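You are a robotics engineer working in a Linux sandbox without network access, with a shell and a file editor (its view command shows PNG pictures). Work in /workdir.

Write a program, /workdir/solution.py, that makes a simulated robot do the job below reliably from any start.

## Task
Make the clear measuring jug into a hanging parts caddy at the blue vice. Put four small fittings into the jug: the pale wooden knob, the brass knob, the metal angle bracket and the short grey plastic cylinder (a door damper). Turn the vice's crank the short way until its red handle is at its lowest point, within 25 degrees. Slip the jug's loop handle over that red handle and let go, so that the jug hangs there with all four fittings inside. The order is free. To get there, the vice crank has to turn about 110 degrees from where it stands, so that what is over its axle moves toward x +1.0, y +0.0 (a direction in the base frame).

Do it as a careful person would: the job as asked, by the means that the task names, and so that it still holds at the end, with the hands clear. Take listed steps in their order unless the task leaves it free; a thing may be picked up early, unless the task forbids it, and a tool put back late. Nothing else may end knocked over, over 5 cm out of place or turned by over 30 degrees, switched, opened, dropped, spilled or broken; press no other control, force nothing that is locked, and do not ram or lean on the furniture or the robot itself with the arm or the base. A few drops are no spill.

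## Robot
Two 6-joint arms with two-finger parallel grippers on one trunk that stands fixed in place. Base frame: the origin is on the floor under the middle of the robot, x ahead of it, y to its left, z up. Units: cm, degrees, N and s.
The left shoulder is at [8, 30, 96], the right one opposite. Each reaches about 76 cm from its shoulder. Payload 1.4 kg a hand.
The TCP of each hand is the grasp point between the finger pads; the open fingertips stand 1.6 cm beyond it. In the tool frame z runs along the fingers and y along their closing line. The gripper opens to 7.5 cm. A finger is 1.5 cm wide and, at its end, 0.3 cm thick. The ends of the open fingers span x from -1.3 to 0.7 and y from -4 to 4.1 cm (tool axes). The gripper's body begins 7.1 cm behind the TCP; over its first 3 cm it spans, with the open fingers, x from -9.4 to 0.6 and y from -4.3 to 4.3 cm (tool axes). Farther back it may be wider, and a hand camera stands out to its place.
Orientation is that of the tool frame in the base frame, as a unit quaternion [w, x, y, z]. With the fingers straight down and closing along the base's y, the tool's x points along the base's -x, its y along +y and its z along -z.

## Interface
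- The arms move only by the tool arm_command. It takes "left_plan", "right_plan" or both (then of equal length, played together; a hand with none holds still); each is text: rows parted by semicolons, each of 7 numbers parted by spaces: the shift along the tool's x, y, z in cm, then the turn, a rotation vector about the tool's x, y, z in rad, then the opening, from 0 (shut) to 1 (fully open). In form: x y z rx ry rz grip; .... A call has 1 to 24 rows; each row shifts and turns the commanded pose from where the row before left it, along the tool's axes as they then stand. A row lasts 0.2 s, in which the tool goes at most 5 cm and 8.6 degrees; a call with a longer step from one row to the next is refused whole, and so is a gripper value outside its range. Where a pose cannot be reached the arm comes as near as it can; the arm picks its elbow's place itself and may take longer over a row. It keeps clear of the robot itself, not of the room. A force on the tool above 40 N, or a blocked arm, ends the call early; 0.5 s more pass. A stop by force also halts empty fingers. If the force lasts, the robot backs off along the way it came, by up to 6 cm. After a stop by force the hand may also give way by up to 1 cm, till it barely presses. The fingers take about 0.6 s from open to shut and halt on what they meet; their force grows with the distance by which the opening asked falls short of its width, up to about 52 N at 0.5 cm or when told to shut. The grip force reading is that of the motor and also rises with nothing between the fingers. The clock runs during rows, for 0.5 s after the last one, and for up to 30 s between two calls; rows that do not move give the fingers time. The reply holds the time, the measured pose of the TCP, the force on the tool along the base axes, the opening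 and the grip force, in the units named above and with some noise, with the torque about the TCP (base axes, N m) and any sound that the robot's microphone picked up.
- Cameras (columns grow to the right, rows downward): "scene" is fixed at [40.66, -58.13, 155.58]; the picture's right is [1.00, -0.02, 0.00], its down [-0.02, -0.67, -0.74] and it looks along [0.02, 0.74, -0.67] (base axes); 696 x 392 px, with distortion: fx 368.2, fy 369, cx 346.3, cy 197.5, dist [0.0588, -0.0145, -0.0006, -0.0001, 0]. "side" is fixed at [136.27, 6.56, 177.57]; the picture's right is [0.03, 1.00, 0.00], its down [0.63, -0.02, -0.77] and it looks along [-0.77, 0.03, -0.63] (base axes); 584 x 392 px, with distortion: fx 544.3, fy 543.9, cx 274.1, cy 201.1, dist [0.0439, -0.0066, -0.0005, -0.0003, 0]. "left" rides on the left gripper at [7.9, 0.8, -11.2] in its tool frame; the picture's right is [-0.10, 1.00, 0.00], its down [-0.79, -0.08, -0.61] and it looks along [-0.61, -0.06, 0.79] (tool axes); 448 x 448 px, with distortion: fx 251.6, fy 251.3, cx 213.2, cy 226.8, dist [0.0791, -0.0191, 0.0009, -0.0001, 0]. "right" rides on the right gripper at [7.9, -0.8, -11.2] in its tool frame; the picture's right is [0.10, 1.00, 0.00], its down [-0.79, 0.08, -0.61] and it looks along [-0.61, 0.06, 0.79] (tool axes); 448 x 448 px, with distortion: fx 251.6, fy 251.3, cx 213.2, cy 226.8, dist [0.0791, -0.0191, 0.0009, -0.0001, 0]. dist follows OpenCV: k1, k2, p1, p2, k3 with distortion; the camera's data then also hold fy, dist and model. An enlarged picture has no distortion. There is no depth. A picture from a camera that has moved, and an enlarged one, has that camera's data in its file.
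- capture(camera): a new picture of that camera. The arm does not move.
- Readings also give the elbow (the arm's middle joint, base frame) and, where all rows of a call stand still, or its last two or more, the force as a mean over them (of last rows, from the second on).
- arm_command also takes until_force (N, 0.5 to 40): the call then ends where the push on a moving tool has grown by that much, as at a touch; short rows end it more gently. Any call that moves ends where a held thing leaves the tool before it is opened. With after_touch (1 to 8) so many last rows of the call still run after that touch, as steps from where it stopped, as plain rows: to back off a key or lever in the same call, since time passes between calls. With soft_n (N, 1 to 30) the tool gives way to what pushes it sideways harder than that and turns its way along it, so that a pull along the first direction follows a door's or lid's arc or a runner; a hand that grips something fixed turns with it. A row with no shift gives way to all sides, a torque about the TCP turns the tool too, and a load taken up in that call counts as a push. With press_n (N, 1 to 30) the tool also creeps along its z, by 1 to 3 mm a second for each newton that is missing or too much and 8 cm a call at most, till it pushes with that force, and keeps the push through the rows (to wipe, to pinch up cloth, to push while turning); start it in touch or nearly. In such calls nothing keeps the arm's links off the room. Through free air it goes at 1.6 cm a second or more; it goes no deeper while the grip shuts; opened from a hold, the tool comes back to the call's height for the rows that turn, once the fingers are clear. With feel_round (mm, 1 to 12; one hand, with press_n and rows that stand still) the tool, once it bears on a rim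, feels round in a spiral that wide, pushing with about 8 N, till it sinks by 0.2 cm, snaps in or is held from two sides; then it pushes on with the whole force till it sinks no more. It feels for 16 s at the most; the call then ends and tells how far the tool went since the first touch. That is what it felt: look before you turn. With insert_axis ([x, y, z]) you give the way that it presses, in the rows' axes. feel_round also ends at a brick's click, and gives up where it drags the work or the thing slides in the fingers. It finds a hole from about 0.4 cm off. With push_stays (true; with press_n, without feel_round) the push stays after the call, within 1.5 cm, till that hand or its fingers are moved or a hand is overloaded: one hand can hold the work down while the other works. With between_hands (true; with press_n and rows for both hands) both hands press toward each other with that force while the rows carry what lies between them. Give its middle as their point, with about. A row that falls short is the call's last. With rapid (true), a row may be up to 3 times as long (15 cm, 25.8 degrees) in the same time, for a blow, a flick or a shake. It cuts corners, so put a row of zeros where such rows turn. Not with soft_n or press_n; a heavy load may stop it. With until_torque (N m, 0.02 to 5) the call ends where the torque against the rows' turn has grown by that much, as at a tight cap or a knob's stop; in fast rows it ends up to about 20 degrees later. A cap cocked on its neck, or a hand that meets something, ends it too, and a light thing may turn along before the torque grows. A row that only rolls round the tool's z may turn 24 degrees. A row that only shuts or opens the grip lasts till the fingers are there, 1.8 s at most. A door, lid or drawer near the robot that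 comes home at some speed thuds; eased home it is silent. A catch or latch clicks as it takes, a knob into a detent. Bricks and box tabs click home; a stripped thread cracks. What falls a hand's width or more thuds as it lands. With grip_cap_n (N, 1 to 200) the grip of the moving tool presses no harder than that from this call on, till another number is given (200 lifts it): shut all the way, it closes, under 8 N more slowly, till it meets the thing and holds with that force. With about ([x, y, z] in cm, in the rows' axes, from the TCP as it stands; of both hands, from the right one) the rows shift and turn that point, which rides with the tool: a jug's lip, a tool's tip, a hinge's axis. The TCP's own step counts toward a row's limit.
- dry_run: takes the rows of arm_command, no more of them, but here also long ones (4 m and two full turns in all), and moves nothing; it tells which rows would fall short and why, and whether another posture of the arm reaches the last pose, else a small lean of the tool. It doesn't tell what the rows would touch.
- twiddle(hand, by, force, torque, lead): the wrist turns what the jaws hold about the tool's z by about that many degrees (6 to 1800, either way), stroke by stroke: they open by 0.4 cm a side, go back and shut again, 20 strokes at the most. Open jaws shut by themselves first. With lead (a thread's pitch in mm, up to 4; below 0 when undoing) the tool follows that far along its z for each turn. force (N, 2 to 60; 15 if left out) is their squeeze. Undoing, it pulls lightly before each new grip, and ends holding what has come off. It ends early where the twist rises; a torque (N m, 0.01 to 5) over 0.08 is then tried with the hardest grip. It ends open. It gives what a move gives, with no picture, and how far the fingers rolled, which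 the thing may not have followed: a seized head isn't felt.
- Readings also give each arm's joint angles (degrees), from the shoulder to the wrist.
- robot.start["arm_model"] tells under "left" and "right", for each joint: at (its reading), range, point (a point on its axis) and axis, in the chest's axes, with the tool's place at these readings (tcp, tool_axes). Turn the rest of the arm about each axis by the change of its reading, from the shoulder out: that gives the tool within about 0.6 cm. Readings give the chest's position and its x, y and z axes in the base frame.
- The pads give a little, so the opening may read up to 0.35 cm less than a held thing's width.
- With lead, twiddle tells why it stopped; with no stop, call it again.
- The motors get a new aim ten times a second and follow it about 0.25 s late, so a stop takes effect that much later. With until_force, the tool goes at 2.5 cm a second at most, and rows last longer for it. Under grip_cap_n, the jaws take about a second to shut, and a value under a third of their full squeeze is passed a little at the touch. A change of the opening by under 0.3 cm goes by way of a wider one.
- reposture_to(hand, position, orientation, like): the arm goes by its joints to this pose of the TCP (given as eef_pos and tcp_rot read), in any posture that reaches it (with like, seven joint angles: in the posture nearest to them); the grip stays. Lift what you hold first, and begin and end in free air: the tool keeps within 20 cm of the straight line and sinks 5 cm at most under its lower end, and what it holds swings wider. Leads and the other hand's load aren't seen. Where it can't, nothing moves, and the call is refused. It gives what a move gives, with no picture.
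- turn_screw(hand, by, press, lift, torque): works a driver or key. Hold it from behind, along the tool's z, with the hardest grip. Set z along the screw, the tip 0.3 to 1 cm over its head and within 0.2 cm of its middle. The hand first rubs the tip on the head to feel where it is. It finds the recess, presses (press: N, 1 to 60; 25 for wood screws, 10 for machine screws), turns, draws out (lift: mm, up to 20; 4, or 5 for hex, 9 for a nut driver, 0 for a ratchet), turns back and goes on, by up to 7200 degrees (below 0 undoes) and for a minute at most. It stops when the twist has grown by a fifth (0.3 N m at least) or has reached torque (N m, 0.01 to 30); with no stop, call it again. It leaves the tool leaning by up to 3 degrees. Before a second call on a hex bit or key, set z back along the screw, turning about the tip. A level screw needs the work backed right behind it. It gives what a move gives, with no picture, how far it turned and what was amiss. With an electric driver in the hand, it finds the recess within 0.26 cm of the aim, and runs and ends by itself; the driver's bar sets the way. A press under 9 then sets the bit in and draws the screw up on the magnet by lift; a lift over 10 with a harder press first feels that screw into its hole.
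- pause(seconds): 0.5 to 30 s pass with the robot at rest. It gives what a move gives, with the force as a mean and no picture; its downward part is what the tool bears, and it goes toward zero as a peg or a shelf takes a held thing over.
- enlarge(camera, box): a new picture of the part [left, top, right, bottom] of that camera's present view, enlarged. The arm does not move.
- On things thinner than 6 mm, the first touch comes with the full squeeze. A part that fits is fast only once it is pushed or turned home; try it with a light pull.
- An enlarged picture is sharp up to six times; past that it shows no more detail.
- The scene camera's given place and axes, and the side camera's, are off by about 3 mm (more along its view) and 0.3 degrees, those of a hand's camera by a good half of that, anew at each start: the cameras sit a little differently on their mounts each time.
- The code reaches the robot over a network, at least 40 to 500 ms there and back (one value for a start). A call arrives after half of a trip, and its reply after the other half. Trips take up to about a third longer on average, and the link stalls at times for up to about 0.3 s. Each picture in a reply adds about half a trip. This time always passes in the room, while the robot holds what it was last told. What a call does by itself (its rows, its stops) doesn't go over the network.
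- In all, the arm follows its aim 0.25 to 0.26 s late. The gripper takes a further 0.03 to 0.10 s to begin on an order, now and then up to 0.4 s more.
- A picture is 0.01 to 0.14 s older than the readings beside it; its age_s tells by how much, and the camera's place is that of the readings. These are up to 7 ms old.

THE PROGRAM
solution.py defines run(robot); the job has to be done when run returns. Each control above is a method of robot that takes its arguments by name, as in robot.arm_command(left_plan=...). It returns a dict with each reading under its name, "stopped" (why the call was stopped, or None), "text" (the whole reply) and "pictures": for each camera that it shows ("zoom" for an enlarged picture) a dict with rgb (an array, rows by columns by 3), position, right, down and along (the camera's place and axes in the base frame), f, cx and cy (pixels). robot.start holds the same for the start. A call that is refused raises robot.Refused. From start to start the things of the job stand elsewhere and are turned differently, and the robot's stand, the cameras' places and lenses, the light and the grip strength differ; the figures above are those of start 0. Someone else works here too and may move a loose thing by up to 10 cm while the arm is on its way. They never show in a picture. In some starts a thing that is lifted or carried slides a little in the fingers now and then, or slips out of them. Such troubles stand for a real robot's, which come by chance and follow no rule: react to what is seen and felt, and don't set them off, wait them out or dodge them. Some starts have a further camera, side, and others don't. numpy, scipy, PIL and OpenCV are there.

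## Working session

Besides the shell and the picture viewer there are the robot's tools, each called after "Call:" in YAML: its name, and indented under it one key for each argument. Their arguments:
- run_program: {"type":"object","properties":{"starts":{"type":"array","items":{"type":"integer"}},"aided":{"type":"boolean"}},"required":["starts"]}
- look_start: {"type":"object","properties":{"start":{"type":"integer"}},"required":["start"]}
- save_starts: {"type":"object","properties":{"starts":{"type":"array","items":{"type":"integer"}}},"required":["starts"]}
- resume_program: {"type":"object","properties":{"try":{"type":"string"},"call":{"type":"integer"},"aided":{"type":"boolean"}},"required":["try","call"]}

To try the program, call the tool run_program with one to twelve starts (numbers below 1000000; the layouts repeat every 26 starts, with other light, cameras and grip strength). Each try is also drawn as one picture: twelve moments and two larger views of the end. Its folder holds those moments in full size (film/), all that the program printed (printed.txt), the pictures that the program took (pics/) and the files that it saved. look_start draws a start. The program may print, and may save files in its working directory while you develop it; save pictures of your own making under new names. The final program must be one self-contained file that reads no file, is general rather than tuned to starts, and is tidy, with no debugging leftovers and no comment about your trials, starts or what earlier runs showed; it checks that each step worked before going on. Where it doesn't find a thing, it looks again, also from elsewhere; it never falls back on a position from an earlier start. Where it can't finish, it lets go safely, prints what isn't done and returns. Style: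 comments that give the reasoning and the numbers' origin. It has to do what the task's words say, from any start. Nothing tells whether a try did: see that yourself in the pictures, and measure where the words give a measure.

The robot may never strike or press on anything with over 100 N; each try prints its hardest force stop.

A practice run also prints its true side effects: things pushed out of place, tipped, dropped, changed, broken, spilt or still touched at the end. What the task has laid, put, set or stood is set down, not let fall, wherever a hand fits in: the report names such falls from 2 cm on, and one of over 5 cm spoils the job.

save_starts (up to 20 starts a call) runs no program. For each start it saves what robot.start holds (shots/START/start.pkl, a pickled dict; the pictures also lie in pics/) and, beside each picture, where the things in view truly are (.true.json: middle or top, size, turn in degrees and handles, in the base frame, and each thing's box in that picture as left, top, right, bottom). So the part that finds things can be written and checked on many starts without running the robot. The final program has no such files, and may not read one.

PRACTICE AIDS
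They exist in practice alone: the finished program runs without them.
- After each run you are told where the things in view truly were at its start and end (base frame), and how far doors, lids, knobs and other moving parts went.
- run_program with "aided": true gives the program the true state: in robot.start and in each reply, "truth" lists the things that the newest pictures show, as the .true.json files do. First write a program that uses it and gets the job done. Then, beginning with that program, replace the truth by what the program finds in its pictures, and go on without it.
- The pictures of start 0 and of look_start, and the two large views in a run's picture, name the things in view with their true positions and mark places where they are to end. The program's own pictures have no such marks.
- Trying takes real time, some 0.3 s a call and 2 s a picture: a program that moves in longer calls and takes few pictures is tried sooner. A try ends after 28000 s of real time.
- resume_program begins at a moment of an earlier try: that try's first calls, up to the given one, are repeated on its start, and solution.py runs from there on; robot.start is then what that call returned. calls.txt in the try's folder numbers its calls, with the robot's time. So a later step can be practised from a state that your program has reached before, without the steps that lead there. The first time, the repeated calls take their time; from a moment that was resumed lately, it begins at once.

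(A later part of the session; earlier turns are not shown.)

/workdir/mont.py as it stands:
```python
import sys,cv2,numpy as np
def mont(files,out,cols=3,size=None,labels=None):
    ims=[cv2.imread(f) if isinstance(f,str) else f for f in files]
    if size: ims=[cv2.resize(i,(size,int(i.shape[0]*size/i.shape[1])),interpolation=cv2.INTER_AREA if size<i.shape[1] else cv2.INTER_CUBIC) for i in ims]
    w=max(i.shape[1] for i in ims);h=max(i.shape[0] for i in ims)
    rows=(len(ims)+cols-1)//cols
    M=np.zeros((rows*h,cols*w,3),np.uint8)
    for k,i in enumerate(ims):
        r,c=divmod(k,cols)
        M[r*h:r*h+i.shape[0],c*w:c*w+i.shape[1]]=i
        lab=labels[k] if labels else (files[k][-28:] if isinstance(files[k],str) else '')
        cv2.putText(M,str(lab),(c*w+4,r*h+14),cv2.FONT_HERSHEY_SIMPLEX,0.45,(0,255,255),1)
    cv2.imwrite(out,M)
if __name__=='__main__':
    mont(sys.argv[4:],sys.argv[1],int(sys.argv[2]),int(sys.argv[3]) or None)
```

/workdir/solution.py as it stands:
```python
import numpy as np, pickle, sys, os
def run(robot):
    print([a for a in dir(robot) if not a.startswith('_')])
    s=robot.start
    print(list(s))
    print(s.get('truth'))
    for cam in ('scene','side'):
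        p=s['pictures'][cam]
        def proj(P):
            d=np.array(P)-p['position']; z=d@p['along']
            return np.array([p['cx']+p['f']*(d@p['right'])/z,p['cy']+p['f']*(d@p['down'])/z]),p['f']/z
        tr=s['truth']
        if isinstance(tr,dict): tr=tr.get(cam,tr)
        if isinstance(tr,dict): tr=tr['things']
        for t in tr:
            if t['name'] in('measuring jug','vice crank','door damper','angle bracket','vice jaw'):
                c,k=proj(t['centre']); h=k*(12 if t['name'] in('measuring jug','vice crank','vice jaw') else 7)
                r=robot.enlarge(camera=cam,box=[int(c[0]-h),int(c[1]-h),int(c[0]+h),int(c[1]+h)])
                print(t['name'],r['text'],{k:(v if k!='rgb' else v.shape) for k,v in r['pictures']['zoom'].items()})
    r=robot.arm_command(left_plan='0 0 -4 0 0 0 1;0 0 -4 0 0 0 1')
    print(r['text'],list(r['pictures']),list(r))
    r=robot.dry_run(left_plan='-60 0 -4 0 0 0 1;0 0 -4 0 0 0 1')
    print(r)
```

View /workdir/v/a.png

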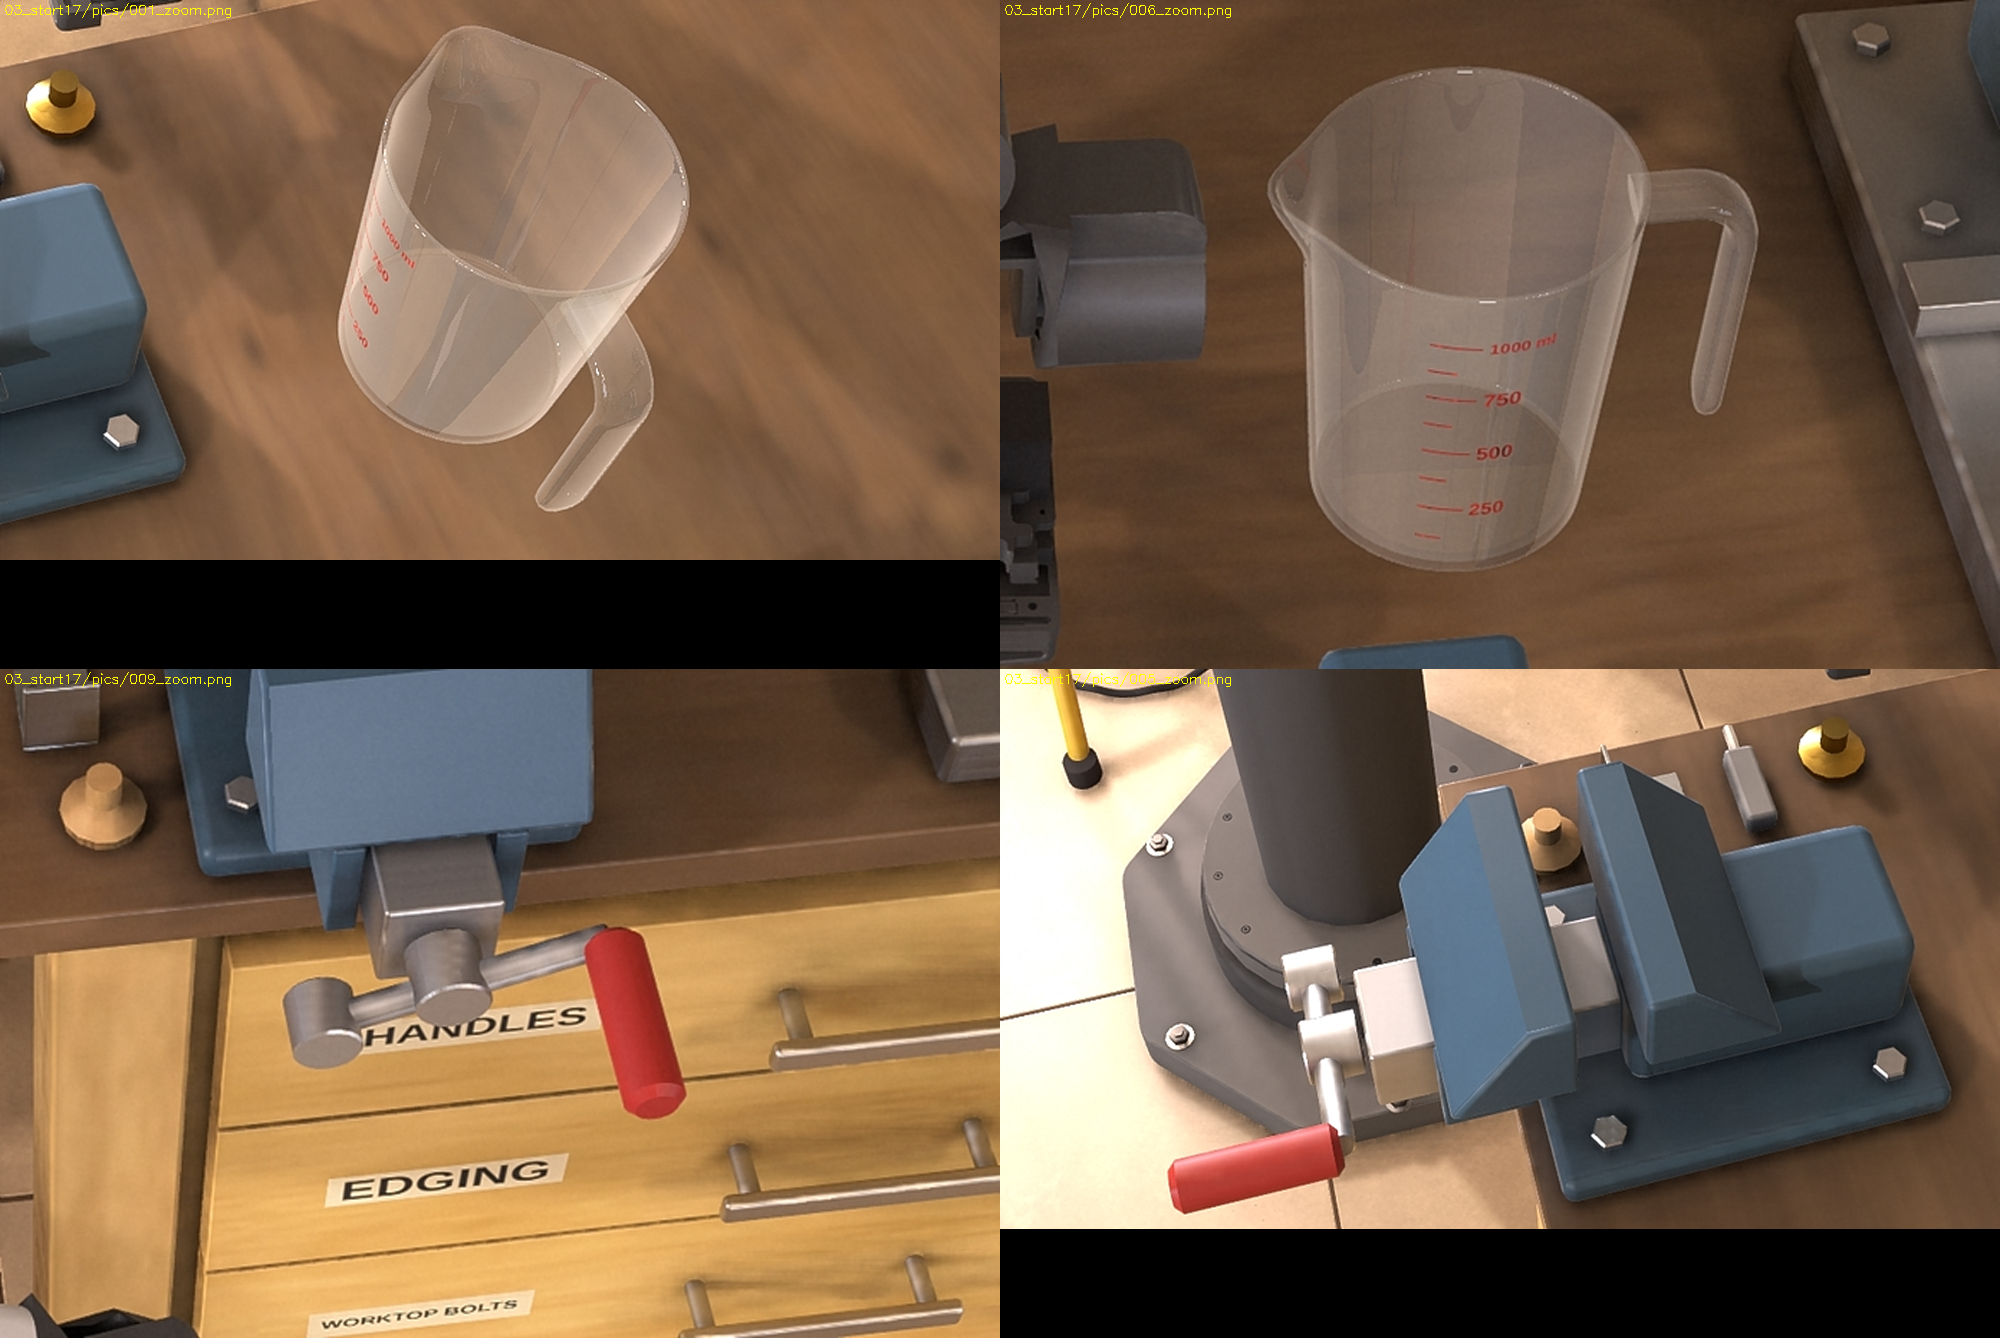

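View /workdir/runs/003_start17/film.png

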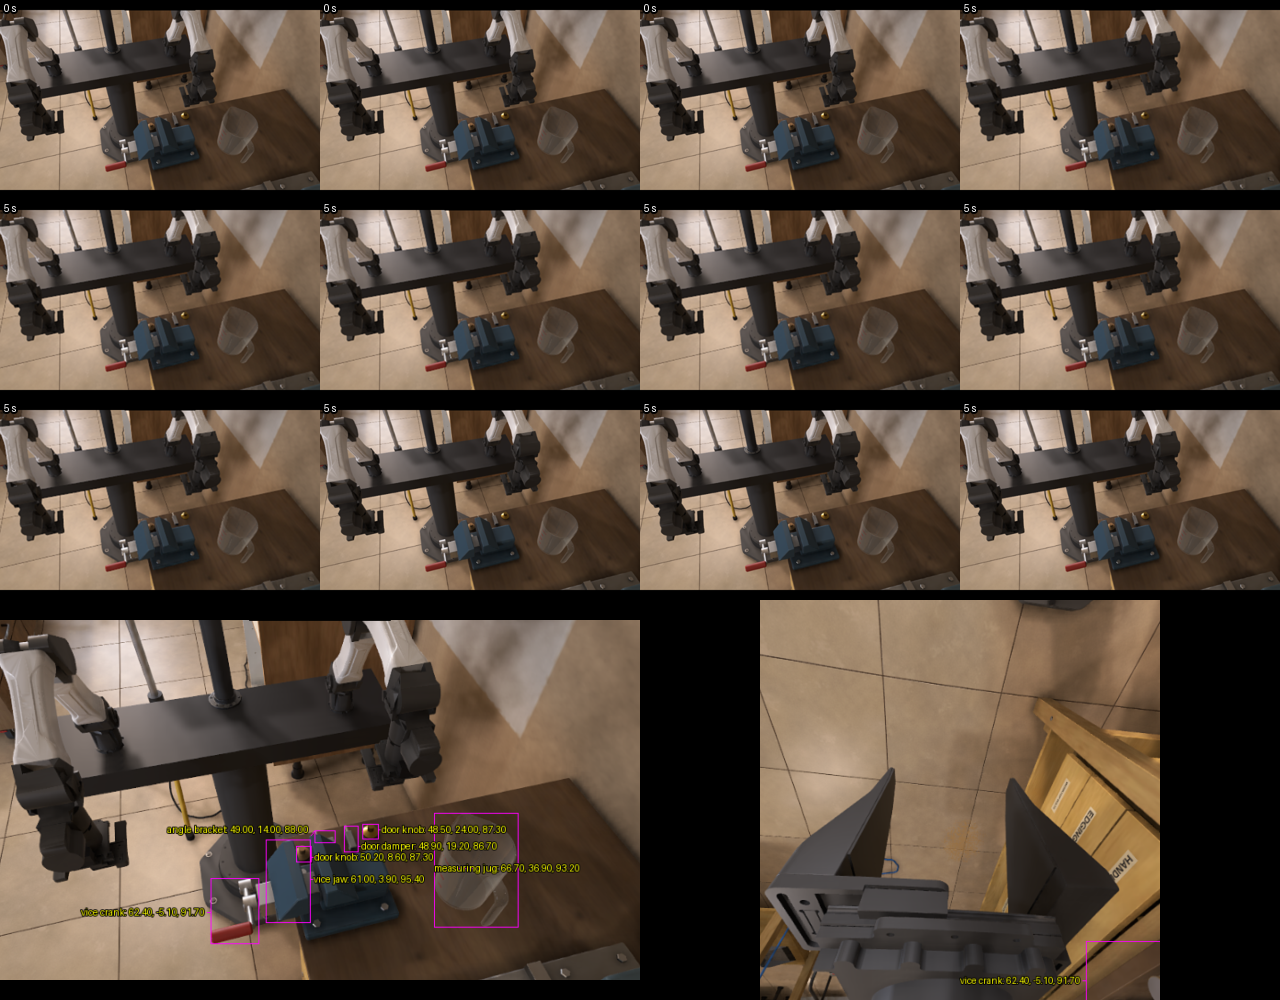

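```bash
mkdir -p /workdir/dev; cd /workdir; cat > dev/kin.py <<'E'
import math
import numpy as np
from scipy.spatial.transform import Rotation as Rot

def unit(v):
    v=np.asarray(v,float); return v/np.linalg.norm(v)
def rotv(v):
    return Rot.from_rotvec(v).as_matrix()
def rx(a): return rotv([math.radians(a),0,0])
def ry(a): return rotv([0,math.radians(a),0])
def rz(a): return rotv([0,0,math.radians(a)])
def pose(R,p):
    T=np.eye(4);T[:3,:3]=R;T[:3,3]=p;return T
def inv(T):
    return pose(T[:3,:3].T,-T[:3,:3].T@T[:3,3])
def app(T,P):
    return np.asarray(P)@T[:3,:3].T+T[:3,3]
def quatm(q):
    return Rot.from_quat([q[1],q[2],q[3],q[0]]).as_matrix()
def ang(Ra,Rb):
    return math.degrees(np.linalg.norm(Rot.from_matrix(Ra.T@Rb).as_rotvec()))
DOWN=np.diag([-1.,1,-1])
J=[0,1,3,4,5,6]
class Kin:
    def __init__(s,m,chest):
        s.at=np.array(m['at'])[J]; s.rng=np.array(m['range'])[J]
        s.pt=np.array(m['point'])[J]+chest; s.ax=np.array([unit(m['axis'][j]) for j in J])
        U,_,V=np.linalg.svd(np.array(m['tool_axes']).T)
        s.T0=pose(U@V,np.array(m['tcp'])+chest)
    def chain(s,q):
        T=np.eye(4);out=[]
        for k in range(6):
            R=rotv(s.ax[k]*math.radians(q[k]-s.at[k]))
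            T=T@pose(R,s.pt[k]-R@s.pt[k]);out.append(T)
        return out
    def fk(s,q):
        return s.chain(q)[-1]@s.T0
E
cat > dev/t1.py <<'E'
import pickle,sys
sys.path.insert(0,'dev')
from kin import *
np.set_printoptions(precision=3,suppress=True,linewidth=150)
for st in (0,1,4):
  d=pickle.load(open(f'shots/{st}/start.pkl','rb'))
  for h in ('left','right'):
    k=Kin(d['arm_model'][h],np.array(d['chest position']))
    q=[0,0,90,90,90,0]
    C=k.chain(q)
    print(st,h,k.fk(q)[:3].ravel())
    print([app(C[i],k.pt[i]) for i in range(6)])
    print([C[i][:3,:3]@k.ax[i] for i in range(6)])
E
python3 dev/t1.py; sed -n '/^t: /,$p' runs/003_start17/printed.txt | head -5; grep -n "left_eef" runs/003_start17/printed.txt | cut -c1-200
```

```text
0 left [ -1.      0.     -0.     28.099   0.      1.      0.     29.986   0.      0.     -1.    104.358]
[array([ 6.  , 29.98, 91.9 ]), array([ 8.   , 29.982, 95.99 ]), array([  8.005,  29.977, 122.392]), array([ 32.504,  29.975, 128.395]), array([ 36.447,  29.98 , 120.994]), array([ 32.5  ,  29.982, 117.465])]
[array([ 0.,  0., -1.]), array([-0.,  1., -0.]), array([-0.,  1.,  0.]), array([-0.,  1.,  0.]), array([ 1.,  0., -0.]), array([0., 0., 1.])]
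0 right [ -1.      0.     -0.     28.104   0.      1.      0.    -30.022   0.      0.     -1.    104.356]
[array([  6.  , -30.02,  91.9 ]), array([  8.   , -30.014,  95.99 ]), array([  7.999, -30.018, 122.394]), array([ 32.501, -30.014, 128.389]), array([ 36.451, -30.022, 120.993]), array([ 32.497, -30.02 , 117.459])]
[array([0., 0., 1.]), array([-0.,  1., -0.]), array([-0.,  1., -0.]), array([-0.,  1., -0.]), array([-1., -0.,  0.]), array([-0., -0., -1.])]
1 left [ -1.      0.      0.     28.103   0.      1.      0.     30.01   -0.      0.     -1.    104.38 ]
[array([ 6.  , 30.01, 91.92]), array([ 8.   , 30.011, 96.01 ]), array([  7.997,  30.008, 122.414]), array([ 32.499,  30.008, 128.41 ]), array([ 36.449,  30.009, 121.012]), array([ 32.496,  30.005, 117.479])]
[array([ 0.,  0., -1.]), array([ 0.,  1., -0.]), array([0., 1., 0.]), array([0., 1., 0.]), array([ 1., -0.,  0.]), array([-0., -0.,  1.])]
1 right [ -1.      0.     -0.     28.097   0.      1.      0.    -29.985   0.      0.     -1.    104.382]
[array([  6.  , -29.99,  91.92]), array([  8.   , -29.991,  96.01 ]), array([  8.   , -29.989, 122.405]), array([ 32.503, -29.993, 128.409]), array([ 36.444, -29.996, 121.009]), array([ 32.496, -29.995, 117.479])]
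[array([0., 0., 1.]), array([0., 1., 0.]), array([ 0.,  1., -0.]), array([ 0.,  1., -0.]), array([-1.,  0.,  0.]), array([-0.,  0., -1.])]
4 left [ -1.      0.      0.     28.118   0.      1.      0.     29.998  -0.      0.     -1.    104.382]
[array([ 6.02, 30.  , 91.92]), array([ 8.024, 29.999, 96.01 ]), array([  8.024,  29.996, 122.411]), array([ 32.522,  29.997, 128.41 ]), array([ 36.47 ,  30.002, 121.01 ]), array([ 32.52 ,  30.001, 117.479])]
[array([ 0.,  0., -1.]), array([ 0.,  1., -0.]), array([0., 1., 0.]), array([0., 1., 0.]), array([ 1., -0., -0.]), array([-0., -0.,  1.])]
4 right [ -1.      0.     -0.     28.121   0.      1.     -0.    -30.005   0.     -0.     -1.    104.376]
[array([  6.02, -30.  ,  91.92]), array([  8.02 , -29.995,  96.01 ]), array([  8.024, -29.995, 122.409]), array([ 32.521, -29.996, 128.409]), array([ 36.471, -29.997, 121.012]), array([ 32.516, -30.003, 117.478])]
[array([0., 0., 1.]), array([0., 1., 0.]), array([0., 1., 0.]), array([0., 1., 0.]), array([-1.,  0.,  0.]), array([-0., -0., -1.])]
t: 4.8
left_eef_pos: [39.65, 29.97, 95.89]
left_tcp_rot: [-0.005, 0.005, 1.0, 0.004]
left_contact_force: [-1.9, 0.5, -3.3]
left_moment: [0.0, -0.06, 0.03]
2:['stopped', 'text', 't', 'left_eef_pos', 'left_tcp_rot', 'left_contact_force', 'left_moment', 'left_opening', 'left_grasp_force', 'left_joint angles', 'left_elbow', 'right_eef_pos', 'right_tcp_rot',
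15:left_eef_pos: [39.65, 29.97, 95.89]
33:chest axes: [[1.0, 0.0, 0.0], [0.0, 1.0, 0.0], [0.0, 0.0, 1.0]] [] ['stopped', 'text', 't', 'left_eef_pos', 'left_tcp_rot', 'left_contact_force', 'left_moment', 'left_opening', 'left_grasp_force', 
```

```bash
cd /workdir; cat > dev/kin.py <<'E'
import math
import numpy as np
from scipy.spatial.transform import Rotation as Rot

def unit(v):
    v=np.asarray(v,float); return v/np.linalg.norm(v)
def rotv(v):
    return Rot.from_rotvec(v).as_matrix()
def logr(R):
    return Rot.from_matrix(R).as_rotvec()
def rx(a):
    c,s=math.cos(math.radians(a)),math.sin(math.radians(a)); return np.array([[1,0,0],[0,c,-s],[0,s,c]])
def ry(a):
    c,s=math.cos(math.radians(a)),math.sin(math.radians(a)); return np.array([[c,0,s],[0,1,0],[-s,0,c]])
def rz(a):
    c,s=math.cos(math.radians(a)),math.sin(math.radians(a)); return np.array([[c,-s,0],[s,c,0],[0,0,1]])
def pose(R,p):
    T=np.eye(4);T[:3,:3]=R;T[:3,3]=p;return T
def inv(T):
    return pose(T[:3,:3].T,-T[:3,:3].T@T[:3,3])
def app(T,P):
    return np.asarray(P)@T[:3,:3].T+T[:3,3]
def quatm(q):
    return Rot.from_quat([q[1],q[2],q[3],q[0]]).as_matrix()
def ang(Ra,Rb):
    return math.degrees(np.linalg.norm(logr(Ra.T@Rb)))
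DOWN=np.diag([-1.,1,-1])
LO=np.array([-148,-88,2,-88,2,-118.]);HI=np.array([173,118,175,88,178,118.])
L1=26.4;L2=math.hypot(24.5,6.0);A2=math.degrees(math.atan2(6,24.5));L3=7.4
WT=np.array([4.4,0,16.62])
def frames(q,sg):
    # sg=+1 left, -1 right
    T1=pose(rz(-sg*q[0]),[6,30*sg,96])
    T2=T1@pose(ry(q[1]),[2,0,0])
    T3=T2@pose(ry(q[2]-90),[0,0,L1])
    T4=T3@pose(ry(q[3]-90),[24.5,0,6])
    T5=T4@pose(rx(sg*(q[4]-90)),[0,0,-L3])
    T6=T5@pose(rz(sg*q[5])@DOWN,[0,0,0])
    return [T1,T2,T3,T4,T5,T6,T6@pose(np.eye(3),WT)]
def fk(q,sg): return frames(q,sg)[-1]
def ik(T,sg):
    R=T[:3,:3];W=T[:3,3]-R@WT-[6,30*sg,96]
    az=math.degrees(math.atan2(W[1],W[0]))
    Rl=rz(-az)@R;z=Rl[:,2]
    side=math.degrees(math.asin(np.clip(z[1],-1,1)))
    ph=math.degrees(math.atan2(z[0],z[2]))
    if ph<-60: ph+=360
    r=math.hypot(W[0],W[1])-2-L3*math.sin(math.radians(ph));h=W[2]-L3*math.cos(math.radians(ph))
    D=math.hypot(r,h);c=(D*D-L1*L1-L2*L2)/(2*L1*L2)
    if abs(c)>1: return None
    e=math.acos(c)
    q2=math.degrees(math.atan2(r,h)-math.atan2(L2*math.sin(e),L1+L2*c))
    q3=math.degrees(e)+A2
    q4=ph-q2-q3
    M=(ry(ph-180)@rx(side)).T@Rl@DOWN
    roll=math.degrees(math.atan2(M[1,0],M[0,0]))
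    return np.array([-sg*az,q2,q3,q4,90+sg*side,sg*roll])
def margin(T,sg):
    q=ik(T,sg)
    if q is None: return -99
    lo=LO.copy();lo[2]=A2+5
    return min((q-lo).min(),(HI-q).min())
def aim(az,tilt,roll=0):
    """fingers tilted by tilt from straight down toward azimuth az, rolled about z"""
    return rz(az)@ry(-tilt)@DOWN@rz(roll)
E
cat > dev/t1.py <<'E'
import pickle,sys
sys.path.insert(0,'dev')
from kin import *
np.set_printoptions(precision=3,suppress=True,linewidth=150)
for st in (0,1,4):
  d=pickle.load(open(f'shots/{st}/start.pkl','rb'))
  for h,sg in (('left',1),('right',-1)):
    q=np.array(d[h+'_joint angles'])[[0,1,3,4,5,6]]
    T=fk(q,sg);print(T[:3,3],d[h+'_eef_pos'],ang(T[:3,:3],quatm(d[h+'_tcp_rot'])),ik(T,sg)-q)
for i in range(5):
    q=np.random.uniform([-50,0,30,-60,30,-100],[50,60,120,60,150,100]);print(ik(fk(q,-1),-1)-q, ik(fk(q,1),1)-q)
# max reach (from shoulder x=8) vs tilt, z, roll
for roll in (0,90):
  print('roll',roll)
  for z in (80,87,93.5,100,105,110,115,120):
    row=[]
    for t in (0,10,20,30,40,50,60,75,90):
        ok=[x for x in np.arange(10,90,.5) if margin(pose(aim(0,t,roll),[8+x,30,z]),1)>4]
        row.append(f'{t}:{min(ok):.0f}-{max(ok):.0f}' if ok else f'{t}:--')
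    print(z,'  '.join(row))
E
python3 dev/t1.py
```

```text
[30.698 29.864 88.559] [30.7, 29.88, 88.55] 0.09820466045442308 [-0. -0.  0. -0.  0. -0.]
[ 39.793 -30.08   88.434] [39.77, -30.06, 88.43] 0.08471747643567723 [-0.  0.  0. -0.  0.  0.]
[39.938 30.317 88.657] [39.92, 30.28, 88.63] 0.1500801461330839 [ 0.  0.  0. -0.  0.  0.]
[ 39.806 -30.084  88.489] [39.84, -30.05, 88.45] 0.06874033257130543 [ 0. -0.  0.  0.  0.  0.]
[18.588 62.432 88.713] [18.61, 62.43, 88.71] 0.08980659099248899 [-0.  0. -0.  0.  0. -0.]
[ 39.792 -30.219  88.434] [39.8, -30.27, 88.44] 0.05427930131572108 [ 0. -0.  0.  0.  0.  0.]
[-0.  0.  0. -0. -0.  0.] [-0.  0.  0. -0. -0.  0.]
[-0.  0.  0. -0. -0.  0.] [-0.  0.  0. -0. -0.  0.]
[0. 0. 0. 0. 0. 0.] [0. 0. 0. 0. 0. 0.]
[-0.  0.  0. -0.  0.  0.] [-0.  0.  0. -0.  0.  0.]
[-0.  0. -0.  0.  0.  0.] [-0.  0. -0.  0.  0.  0.]
roll 0
80 0:10-46  10:10-50  20:10-54  30:16-59  40:21-63  50:26-66  60:29-70  75:42-73  90:56-74
87 0:10-44  10:10-48  20:10-53  30:10-58  40:10-62  50:19-66  60:26-70  75:32-74  90:51-75
93.5 0:10-40  10:10-46  20:10-50  30:10-55  40:10-60  50:11-64  60:16-68  75:29-72  90:39-75
100 0:12-30  10:10-40  20:10-47  30:10-52  40:10-56  50:10-62  60:11-66  75:18-71  90:30-74
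105 0:--  10:18-30  20:11-42  30:10-48  40:10-54  50:10-58  60:10-64  75:15-70  90:21-74
110 0:--  10:--  20:24-28  30:13-43  40:10-50  50:10-55  60:10-60  75:13-67  90:18-72
115 0:--  10:--  20:--  30:--  40:14-44  50:10-50  60:10-56  75:13-64  90:15-70
120 0:--  10:--  20:--  30:--  40:--  50:14-44  60:10-51  75:13-60  90:15-66
roll 90
80 0:10-50  10:10-54  20:16-59  30:20-63  40:25-66  50:28-70  60:32-72  75:10-74  90:10-72
87 0:10-48  10:10-53  20:10-58  30:10-62  40:10-66  50:26-69  60:30-72  75:10-74  90:10-74
93.5 0:10-44  10:10-50  20:10-55  30:10-60  40:10-64  50:10-68  60:12-71  75:11-74  90:10-75
100 0:15-34  10:10-45  20:10-52  30:10-56  40:10-62  50:12-66  60:13-70  75:14-73  90:33-75
105 0:--  10:20-36  20:14-48  30:12-54  40:12-58  50:12-63  60:14-68  75:14-72  90:28-74
110 0:--  10:--  20:22-39  30:15-50  40:13-55  50:14-60  60:14-65  75:14-70  90:18-73
115 0:--  10:--  20:--  30:22-42  40:16-50  50:14-56  60:14-62  75:15-68  90:16-72
120 0:--  10:--  20:--  30:--  40:22-44  50:16-51  60:15-57  75:15-64  90:16-69
```

```bash
cd /workdir; cat > dev/mot.py <<'E'
import pickle
np.set_printoptions(precision=2,suppress=True,linewidth=170)
SG={'left':1,'right':-1}
class Bot:
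    def __init__(s,robot):
        s.r=robot;s.last=robot.start;s.log=[];s.truth=robot.start.get('truth')
        s.cmd={h:s.meas(h) for h in SG};s.g={h:1.0 for h in SG}
        s.cams={c:{k:v for k,v in p.items() if k!='rgb'} for c,p in robot.start['pictures'].items()}
    def meas(s,h): return pose(quatm(s.last[h+'_tcp_rot']),s.last[h+'_eef_pos'])
    def q(s,h): return np.array(s.last[h+'_joint angles'])[[0,1,3,4,5,6]]
    def note(s,r,tag=''):
        if 'left_eef_pos' in r: s.last=r
        if r.get('truth'): s.truth=r['truth']
        s.log.append(dict(tag=tag,cmd={h:s.cmd[h].copy() for h in SG},r={k:v for k,v in r.items() if k!='pictures'},last={k:v for k,v in s.last.items() if k!='pictures'},pics=r.get('pictures')))
        return r
    def save(s,name='log.pkl'): pickle.dump(s.log,open(name,'wb'))
    def send(s,h,Ts,g=None,**kw):
        if g is not None: s.g[h]=g
        for i in range(0,len(Ts),24):
            rows=[];c=s.cmd[h]
            for T in Ts[i:i+24]:
                D=inv(c)@T;rows.append(' '.join(f'{v:.5f}' for v in [*D[:3,3],*logr(D[:3,:3]),s.g[h]]));c=T
            s.cmd[h]=c
            r=s.note(s.r.arm_command(**{h+'_plan':';'.join(rows)},**kw),'move')
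            if r['stopped']:
                print('STOP',r['stopped']);return r
        return r
    def line(s,A,B,step=3,turn=7):
        w=logr(A[:3,:3].T@B[:3,:3]);n=max(1,int(math.ceil(max(np.linalg.norm(B[:3,3]-A[:3,3])/step,math.degrees(np.linalg.norm(w))/turn))))
        return [pose(A[:3,:3]@rotv(w*k/n),A[:3,3]+(B[:3,3]-A[:3,3])*k/n) for k in range(1,n+1)]
    def jline(s,h,A,B,step=3,turn=7):
        qa,qb=ik(A,SG[h]),ik(B,SG[h]);n=1
        while True:
            Ts=[fk(qa+(qb-qa)*k/n,SG[h]) for k in range(n+1)]
            if all(np.linalg.norm(a[:3,3]-b[:3,3])<=step and ang(a[:3,:3],b[:3,:3])<=turn for a,b in zip(Ts,Ts[1:])): return Ts[1:]
            n+=1
    def go(s,h,T,g=None,step=3,turn=7,joint=False,**kw):
        if margin(T,SG[h])<0: print('UNREACHABLE',h,T[:3,3],ik(T,SG[h]))
        Ts=s.jline(h,s.cmd[h],T,step,turn) if joint else s.line(s.cmd[h],T,step,turn)
        return s.send(h,Ts,g,**kw)
    def grip(s,h,g,**kw): return s.send(h,[s.cmd[h]]*2,g,**kw)
    def err(s,h):
        M=s.meas(h);C=s.cmd[h]
        return f"pos {M[:3,3]} err {M[:3,3]-C[:3,3]} rot {np.degrees(logr(M[:3,:3]@C[:3,:3].T))} F {s.last[h+'_contact_force']} M {s.last[h+'_moment']} open {s.last[h+'_opening']} gf {s.last[h+'_grasp_force']}"
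    def zoom(s,cam,P,half,tag=''):
        p=s.cams[cam];d=np.array(P)-p['position'];z=d@p['along']
        c=np.array([p['cx']+p['f']*(d@p['right'])/z,p['cy']+p['f']*(d@p['down'])/z]);k=half*p['f']/z
        try: return s.note(s.r.enlarge(camera=cam,box=[int(c[0]-k),int(c[1]-k),int(c[0]+k),int(c[1]+k)]),'zoom '+cam+' '+tag)
        except s.r.Refused as e: print('refused',e)
    def cap(s,cam,tag=''):
        return s.note(s.r.capture(camera=cam),'cap '+cam+' '+tag)
    def thing(s,name,k=0): return [t for t in s.truth if t['name']==name][k]
E
cat > dev/e1.py <<'E'
def run(robot):
    b=Bot(robot);h='right'
    for i in range(3):
        b.grip(h,1);print('still',b.err(h))
    b.go(h,pose(aim(0,30),[45,-25,100]));print(b.err(h))
    for i in range(2):
        b.grip(h,1);print('still',b.err(h))
    v=np.array([45,-18,102])-b.cams['scene']['position'];v=unit(v)
    az=math.degrees(math.atan2(-v[1],-v[0]));t=math.degrees(math.acos(-v[2]));print(az,t)
    for (tilt,roll,g) in [(90-t,0,1),(90-t,0,0),(90-t,90,0),(90-t,-90,0),(180-t,0,0),(180-t,0,1),(180-t,0,.25)]:
        T=pose(aim(az,tilt,roll),[50,-18,102 if tilt<90 else 115])
        b.go(h,T,g,joint=True);b.grip(h,g);print(tilt,roll,b.err(h),b.q(h))
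        b.zoom('scene',app(T,[0,0,-8]),14)
        r=b.cap('right')
    print(r['text'],list(r))
    r=b.note(robot.enlarge(camera='right',box=[100,100,324,324]));print(r['text'],{k:(v if k!='rgb' else v.shape) for k,v in r['pictures']['zoom'].items()})
    r=b.note(robot.enlarge(camera='right',box=[0,0,448,448]));print(r['text'],{k:(v if k!='rgb' else v.shape) for k,v in r['pictures']['zoom'].items()})
    b.save()
E
cat dev/kin.py dev/mot.py dev/e1.py > solution.py
```

```text
(no output)
```

Call:
run_program:
  starts: [17]
  aided: true

```text
start 17: the program ran to its end; ended at 42 s after 37 calls; force stops 0; side effects: none; picture: runs/004_start17/film.png
truly, at the start (base frame, cm): door knob middle [50.2, 8.6, 87.3], turned 112.0 degrees; measuring jug middle [66.7, 36.9, 93.2], turned -3.0 degrees; angle bracket middle [49.0, 14.0, 88.0], turned 90.0 degrees; door damper middle [48.9, 19.2, 86.7], turned -180.0 degrees; door knob middle [48.5, 24.0, 87.3], turned 90.0 degrees; vice crank middle [62.4, -5.1, 91.7], turned to 70.0 degrees (shut -900.0, open 1350.0); vice jaw middle [61.0, 3.9, 95.4], slid to 0.16 (shut -2.0, open 3.0)
truly, at the end (base frame, cm): door knob middle [50.2, 8.6, 87.3], turned 112.0 degrees; measuring jug middle [66.7, 36.9, 93.2], turned -3.0 degrees; angle bracket middle [49.0, 14.0, 88.0], turned 90.0 degrees; door damper middle [48.9, 19.2, 86.7], turned -180.0 degrees; door knob middle [48.5, 24.0, 87.3], turned 90.0 degrees; vice crank middle [62.4, -5.1, 91.7], turned to 70.0 degrees (shut -900.0, open 1350.0); vice jaw middle [61.0, 3.9, 95.4], slid to 0.16 (shut -2.0, open 3.0)
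truly, parts that move: vice crank turns from -900 (shut) to 1350 (open) degrees: 70 at the start, 70 to 70 on the way, 70 at the end; vice jaw slides from -20 (shut) to 30 (open) mm: 1.6 at the start, 1.6 to 1.6 on the way, 1.6 at the end
44.91 -24.99  99.58] err [-0.09  0.01 -0.42] rot [0.19 0.93 0.17] F [3.5, 0.2, 0.4] M [0.01, 0.04, 0.05] open 7.5 gf 0.0
still pos [ 44.9  -24.99  99.58] err [-0.1   0.01 -0.42] rot [0.19 0.93 0.17] F [2.6, 0.9, 0.5] M [0.02, 0.04, 0.06] open 7.5 gf 0.1
15.84621115375583 41.81713627692934
48.18286372307066 0 pos [ 50.07 -18.2  101.66] err [ 0.07 -0.2  -0.34] rot [-0.08  0.47 -0.63] F [3.2, 0.7, 1.2] M [0.01, 0.05, -0.06] open 7.5 gf 0.1 [15.   7.9 98.2 26.2 89.8 -0.1]
48.18286372307066 0 pos [ 50.04 -18.07 101.65] err [ 0.04 -0.07 -0.35] rot [ 0.08  0.55 -0.41] F [2.3, 0.6, 0.6] M [0.03, 0.05, -0.04] open 0.0 gf 42.2 [15.   7.9 98.3 26.2 89.6 -0.1]
48.18286372307066 90 pos [ 50.09 -18.   101.63] err [ 0.09  0.   -0.37] rot [-0.45  0.52 -0.07] F [3.7, 0.4, 1.2] M [-0.11, 0.02, 0.01] open 0.0 gf 42.2 [  7.6   3.3 110.7  18.7  84.2  84.3]
48.18286372307066 -90 pos [ 50.16 -18.03 101.78] err [ 0.16 -0.03 -0.22] rot [ 0.65  0.45 -0.31] F [0.9, -0.2, -0.7] M [0.07, -0.03, 0.01] open 0.0 gf 42.6 [ 22.3   2.9 110.9  18.5  94.5 -84.9]
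UNREACHABLE right [ 50. -18. 115.] [  14.98   21.48  136.78 -116.45   89.42    0.64]
138.18286372307065 0 pos [ 54.93 -16.92 112.21] err [ 4.93  1.08 -2.79] rot [-17.32  13.84 -10.57] F [-0.2, 0.1, 1.7] M [-0.05, 0.03, -0.05] open 0.0 gf 42.2 [ 16.7  16.6 131.  -87.6  90.9 -17. ]
UNREACHABLE right [ 50. -18. 115.] [  14.98   21.48  136.78 -116.45   89.42    0.64]
138.18286372307065 0 pos [ 54.93 -16.93 112.19] err [ 4.93  1.07 -2.81] rot [-17.32  13.94 -10.57] F [-0.5, 0.5, 1.6] M [-0.07, 0.06, -0.07] open 7.5 gf 0.0 [ 16.7  16.6 131.  -87.6  90.9 -17. ]
UNREACHABLE right [ 50. -18. 115.] [  14.98   21.48  136.78 -116.45   89.42    0.64]
138.18286372307065 0 pos [ 54.97 -16.98 112.15] err [ 4.97  1.02 -2.85] rot [-17.09  13.87 -10.29] F [0.5, 0.6, 0.3] M [-0.04, 0.01, 0.02] open 1.83 gf 0.1 [ 16.5  16.6 131.  -87.6  90.5 -16.6]
taken ['stopped', 'text', 'taken', 'truth', 'pictures']
2.03 times; it has an f, cx and cy of its own {'position': array([ 49.92, -21.52, 100.11]), 'right': array([-0.07,  0.94, -0.32]), 'down': array([-0.94,  0.04,  0.33]), 'along': array([0.32, 0.33, 0.89]), 'f': 510.1, 'cx': 226.2, 'cy': 252.9, 'age_s': 0.044, 'rgb': (448, 448, 3)}
1.05 times; it has an f, cx and cy of its own {'position': array([ 49.92, -21.52, 100.11]), 'right': array([-0.07,  0.94, -0.32]), 'down': array([-0.94,  0.04,  0.33]), 'along': array([0.32, 0.33, 0.89]), 'f': 263.2, 'cx': 213.8, 'cy': 226.9, 'age_s': 0.039, 'rgb': (448, 448, 3)}
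```

```bash
cd /workdir; head -7 runs/004_start17/printed.txt; ls runs/004_start17 runs/004_start17/pics; python3 mont.py v/a.png 3 696 $(ls runs/004_start17/pics/*zoom*.png) $(ls runs/004_start17/pics/*right*.png | sed -n '3p;8p;2p')
```

```text
still pos [ 39.76 -30.08  88.46] err [ 0.   -0.01  0.  ] rot [ 0.    0.   -0.11] F [-1.0, 0.1, 0.0] M [0.03, 0.0, -0.01] open 7.5 gf 0.0
still pos [ 39.76 -30.08  88.46] err [ 0.   -0.01  0.  ] rot [ 0.    0.   -0.11] F [0.2, -0.2, -0.4] M [-0.01, 0.04, -0.01] open 7.5 gf 0.1
still pos [ 39.76 -30.08  88.46] err [ 0.   -0.01  0.  ] rot [ 0.    0.   -0.11] F [-0.1, -0.3, 0.9] M [0.01, -0.02, -0.01] open 7.5 gf 0.0
pos [ 44.9  -25.    99.59] err [-0.1   0.   -0.41] rot [0.19 0.93 0.17] F [2.7, -0.6, -1.3] M [0.03, 0.02, 0.06] open 7.5 gf 0.1
still pos [ 44.91 -24.99  99.58] err [-0.09  0.01 -0.42] rot [0.19 0.93 0.17] F [3.5, 0.2, 0.4] M [0.01, 0.04, 0.05] open 7.5 gf 0.0
still pos [ 44.9  -24.99  99.58] err [-0.1   0.01 -0.42] rot [0.19 0.93 0.17] F [2.6, 0.9, 0.5] M [0.02, 0.04, 0.06] open 7.5 gf 0.1
15.84621115375583 41.81713627692934
runs/004_start17:
calls.txt
film
film.png
log.pkl
pics
printed.txt
solution.py

runs/004_start17/pics:
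000_left.json
000_left.png
000_right.json
000_right.png
000_scene.json
000_scene.png
000_side.json
000_side.png
011_zoom.json
011_zoom.png
012_right.json
012_right.png
015_zoom.json
015_zoom.png
016_right.json
016_right.png
020_zoom.json
020_zoom.png
021_right.json
021_right.png
026_zoom.json
026_zoom.png
027_right.json
027_right.png
031_zoom.json
031_zoom.png
032_right.json
032_right.png
035_zoom.json
035_zoom.png
036_right.json
036_right.png
040_zoom.json
040_zoom.png
041_right.json
041_right.png
042_zoom.json
042_zoom.png
043_zoom.json
043_zoom.png
```

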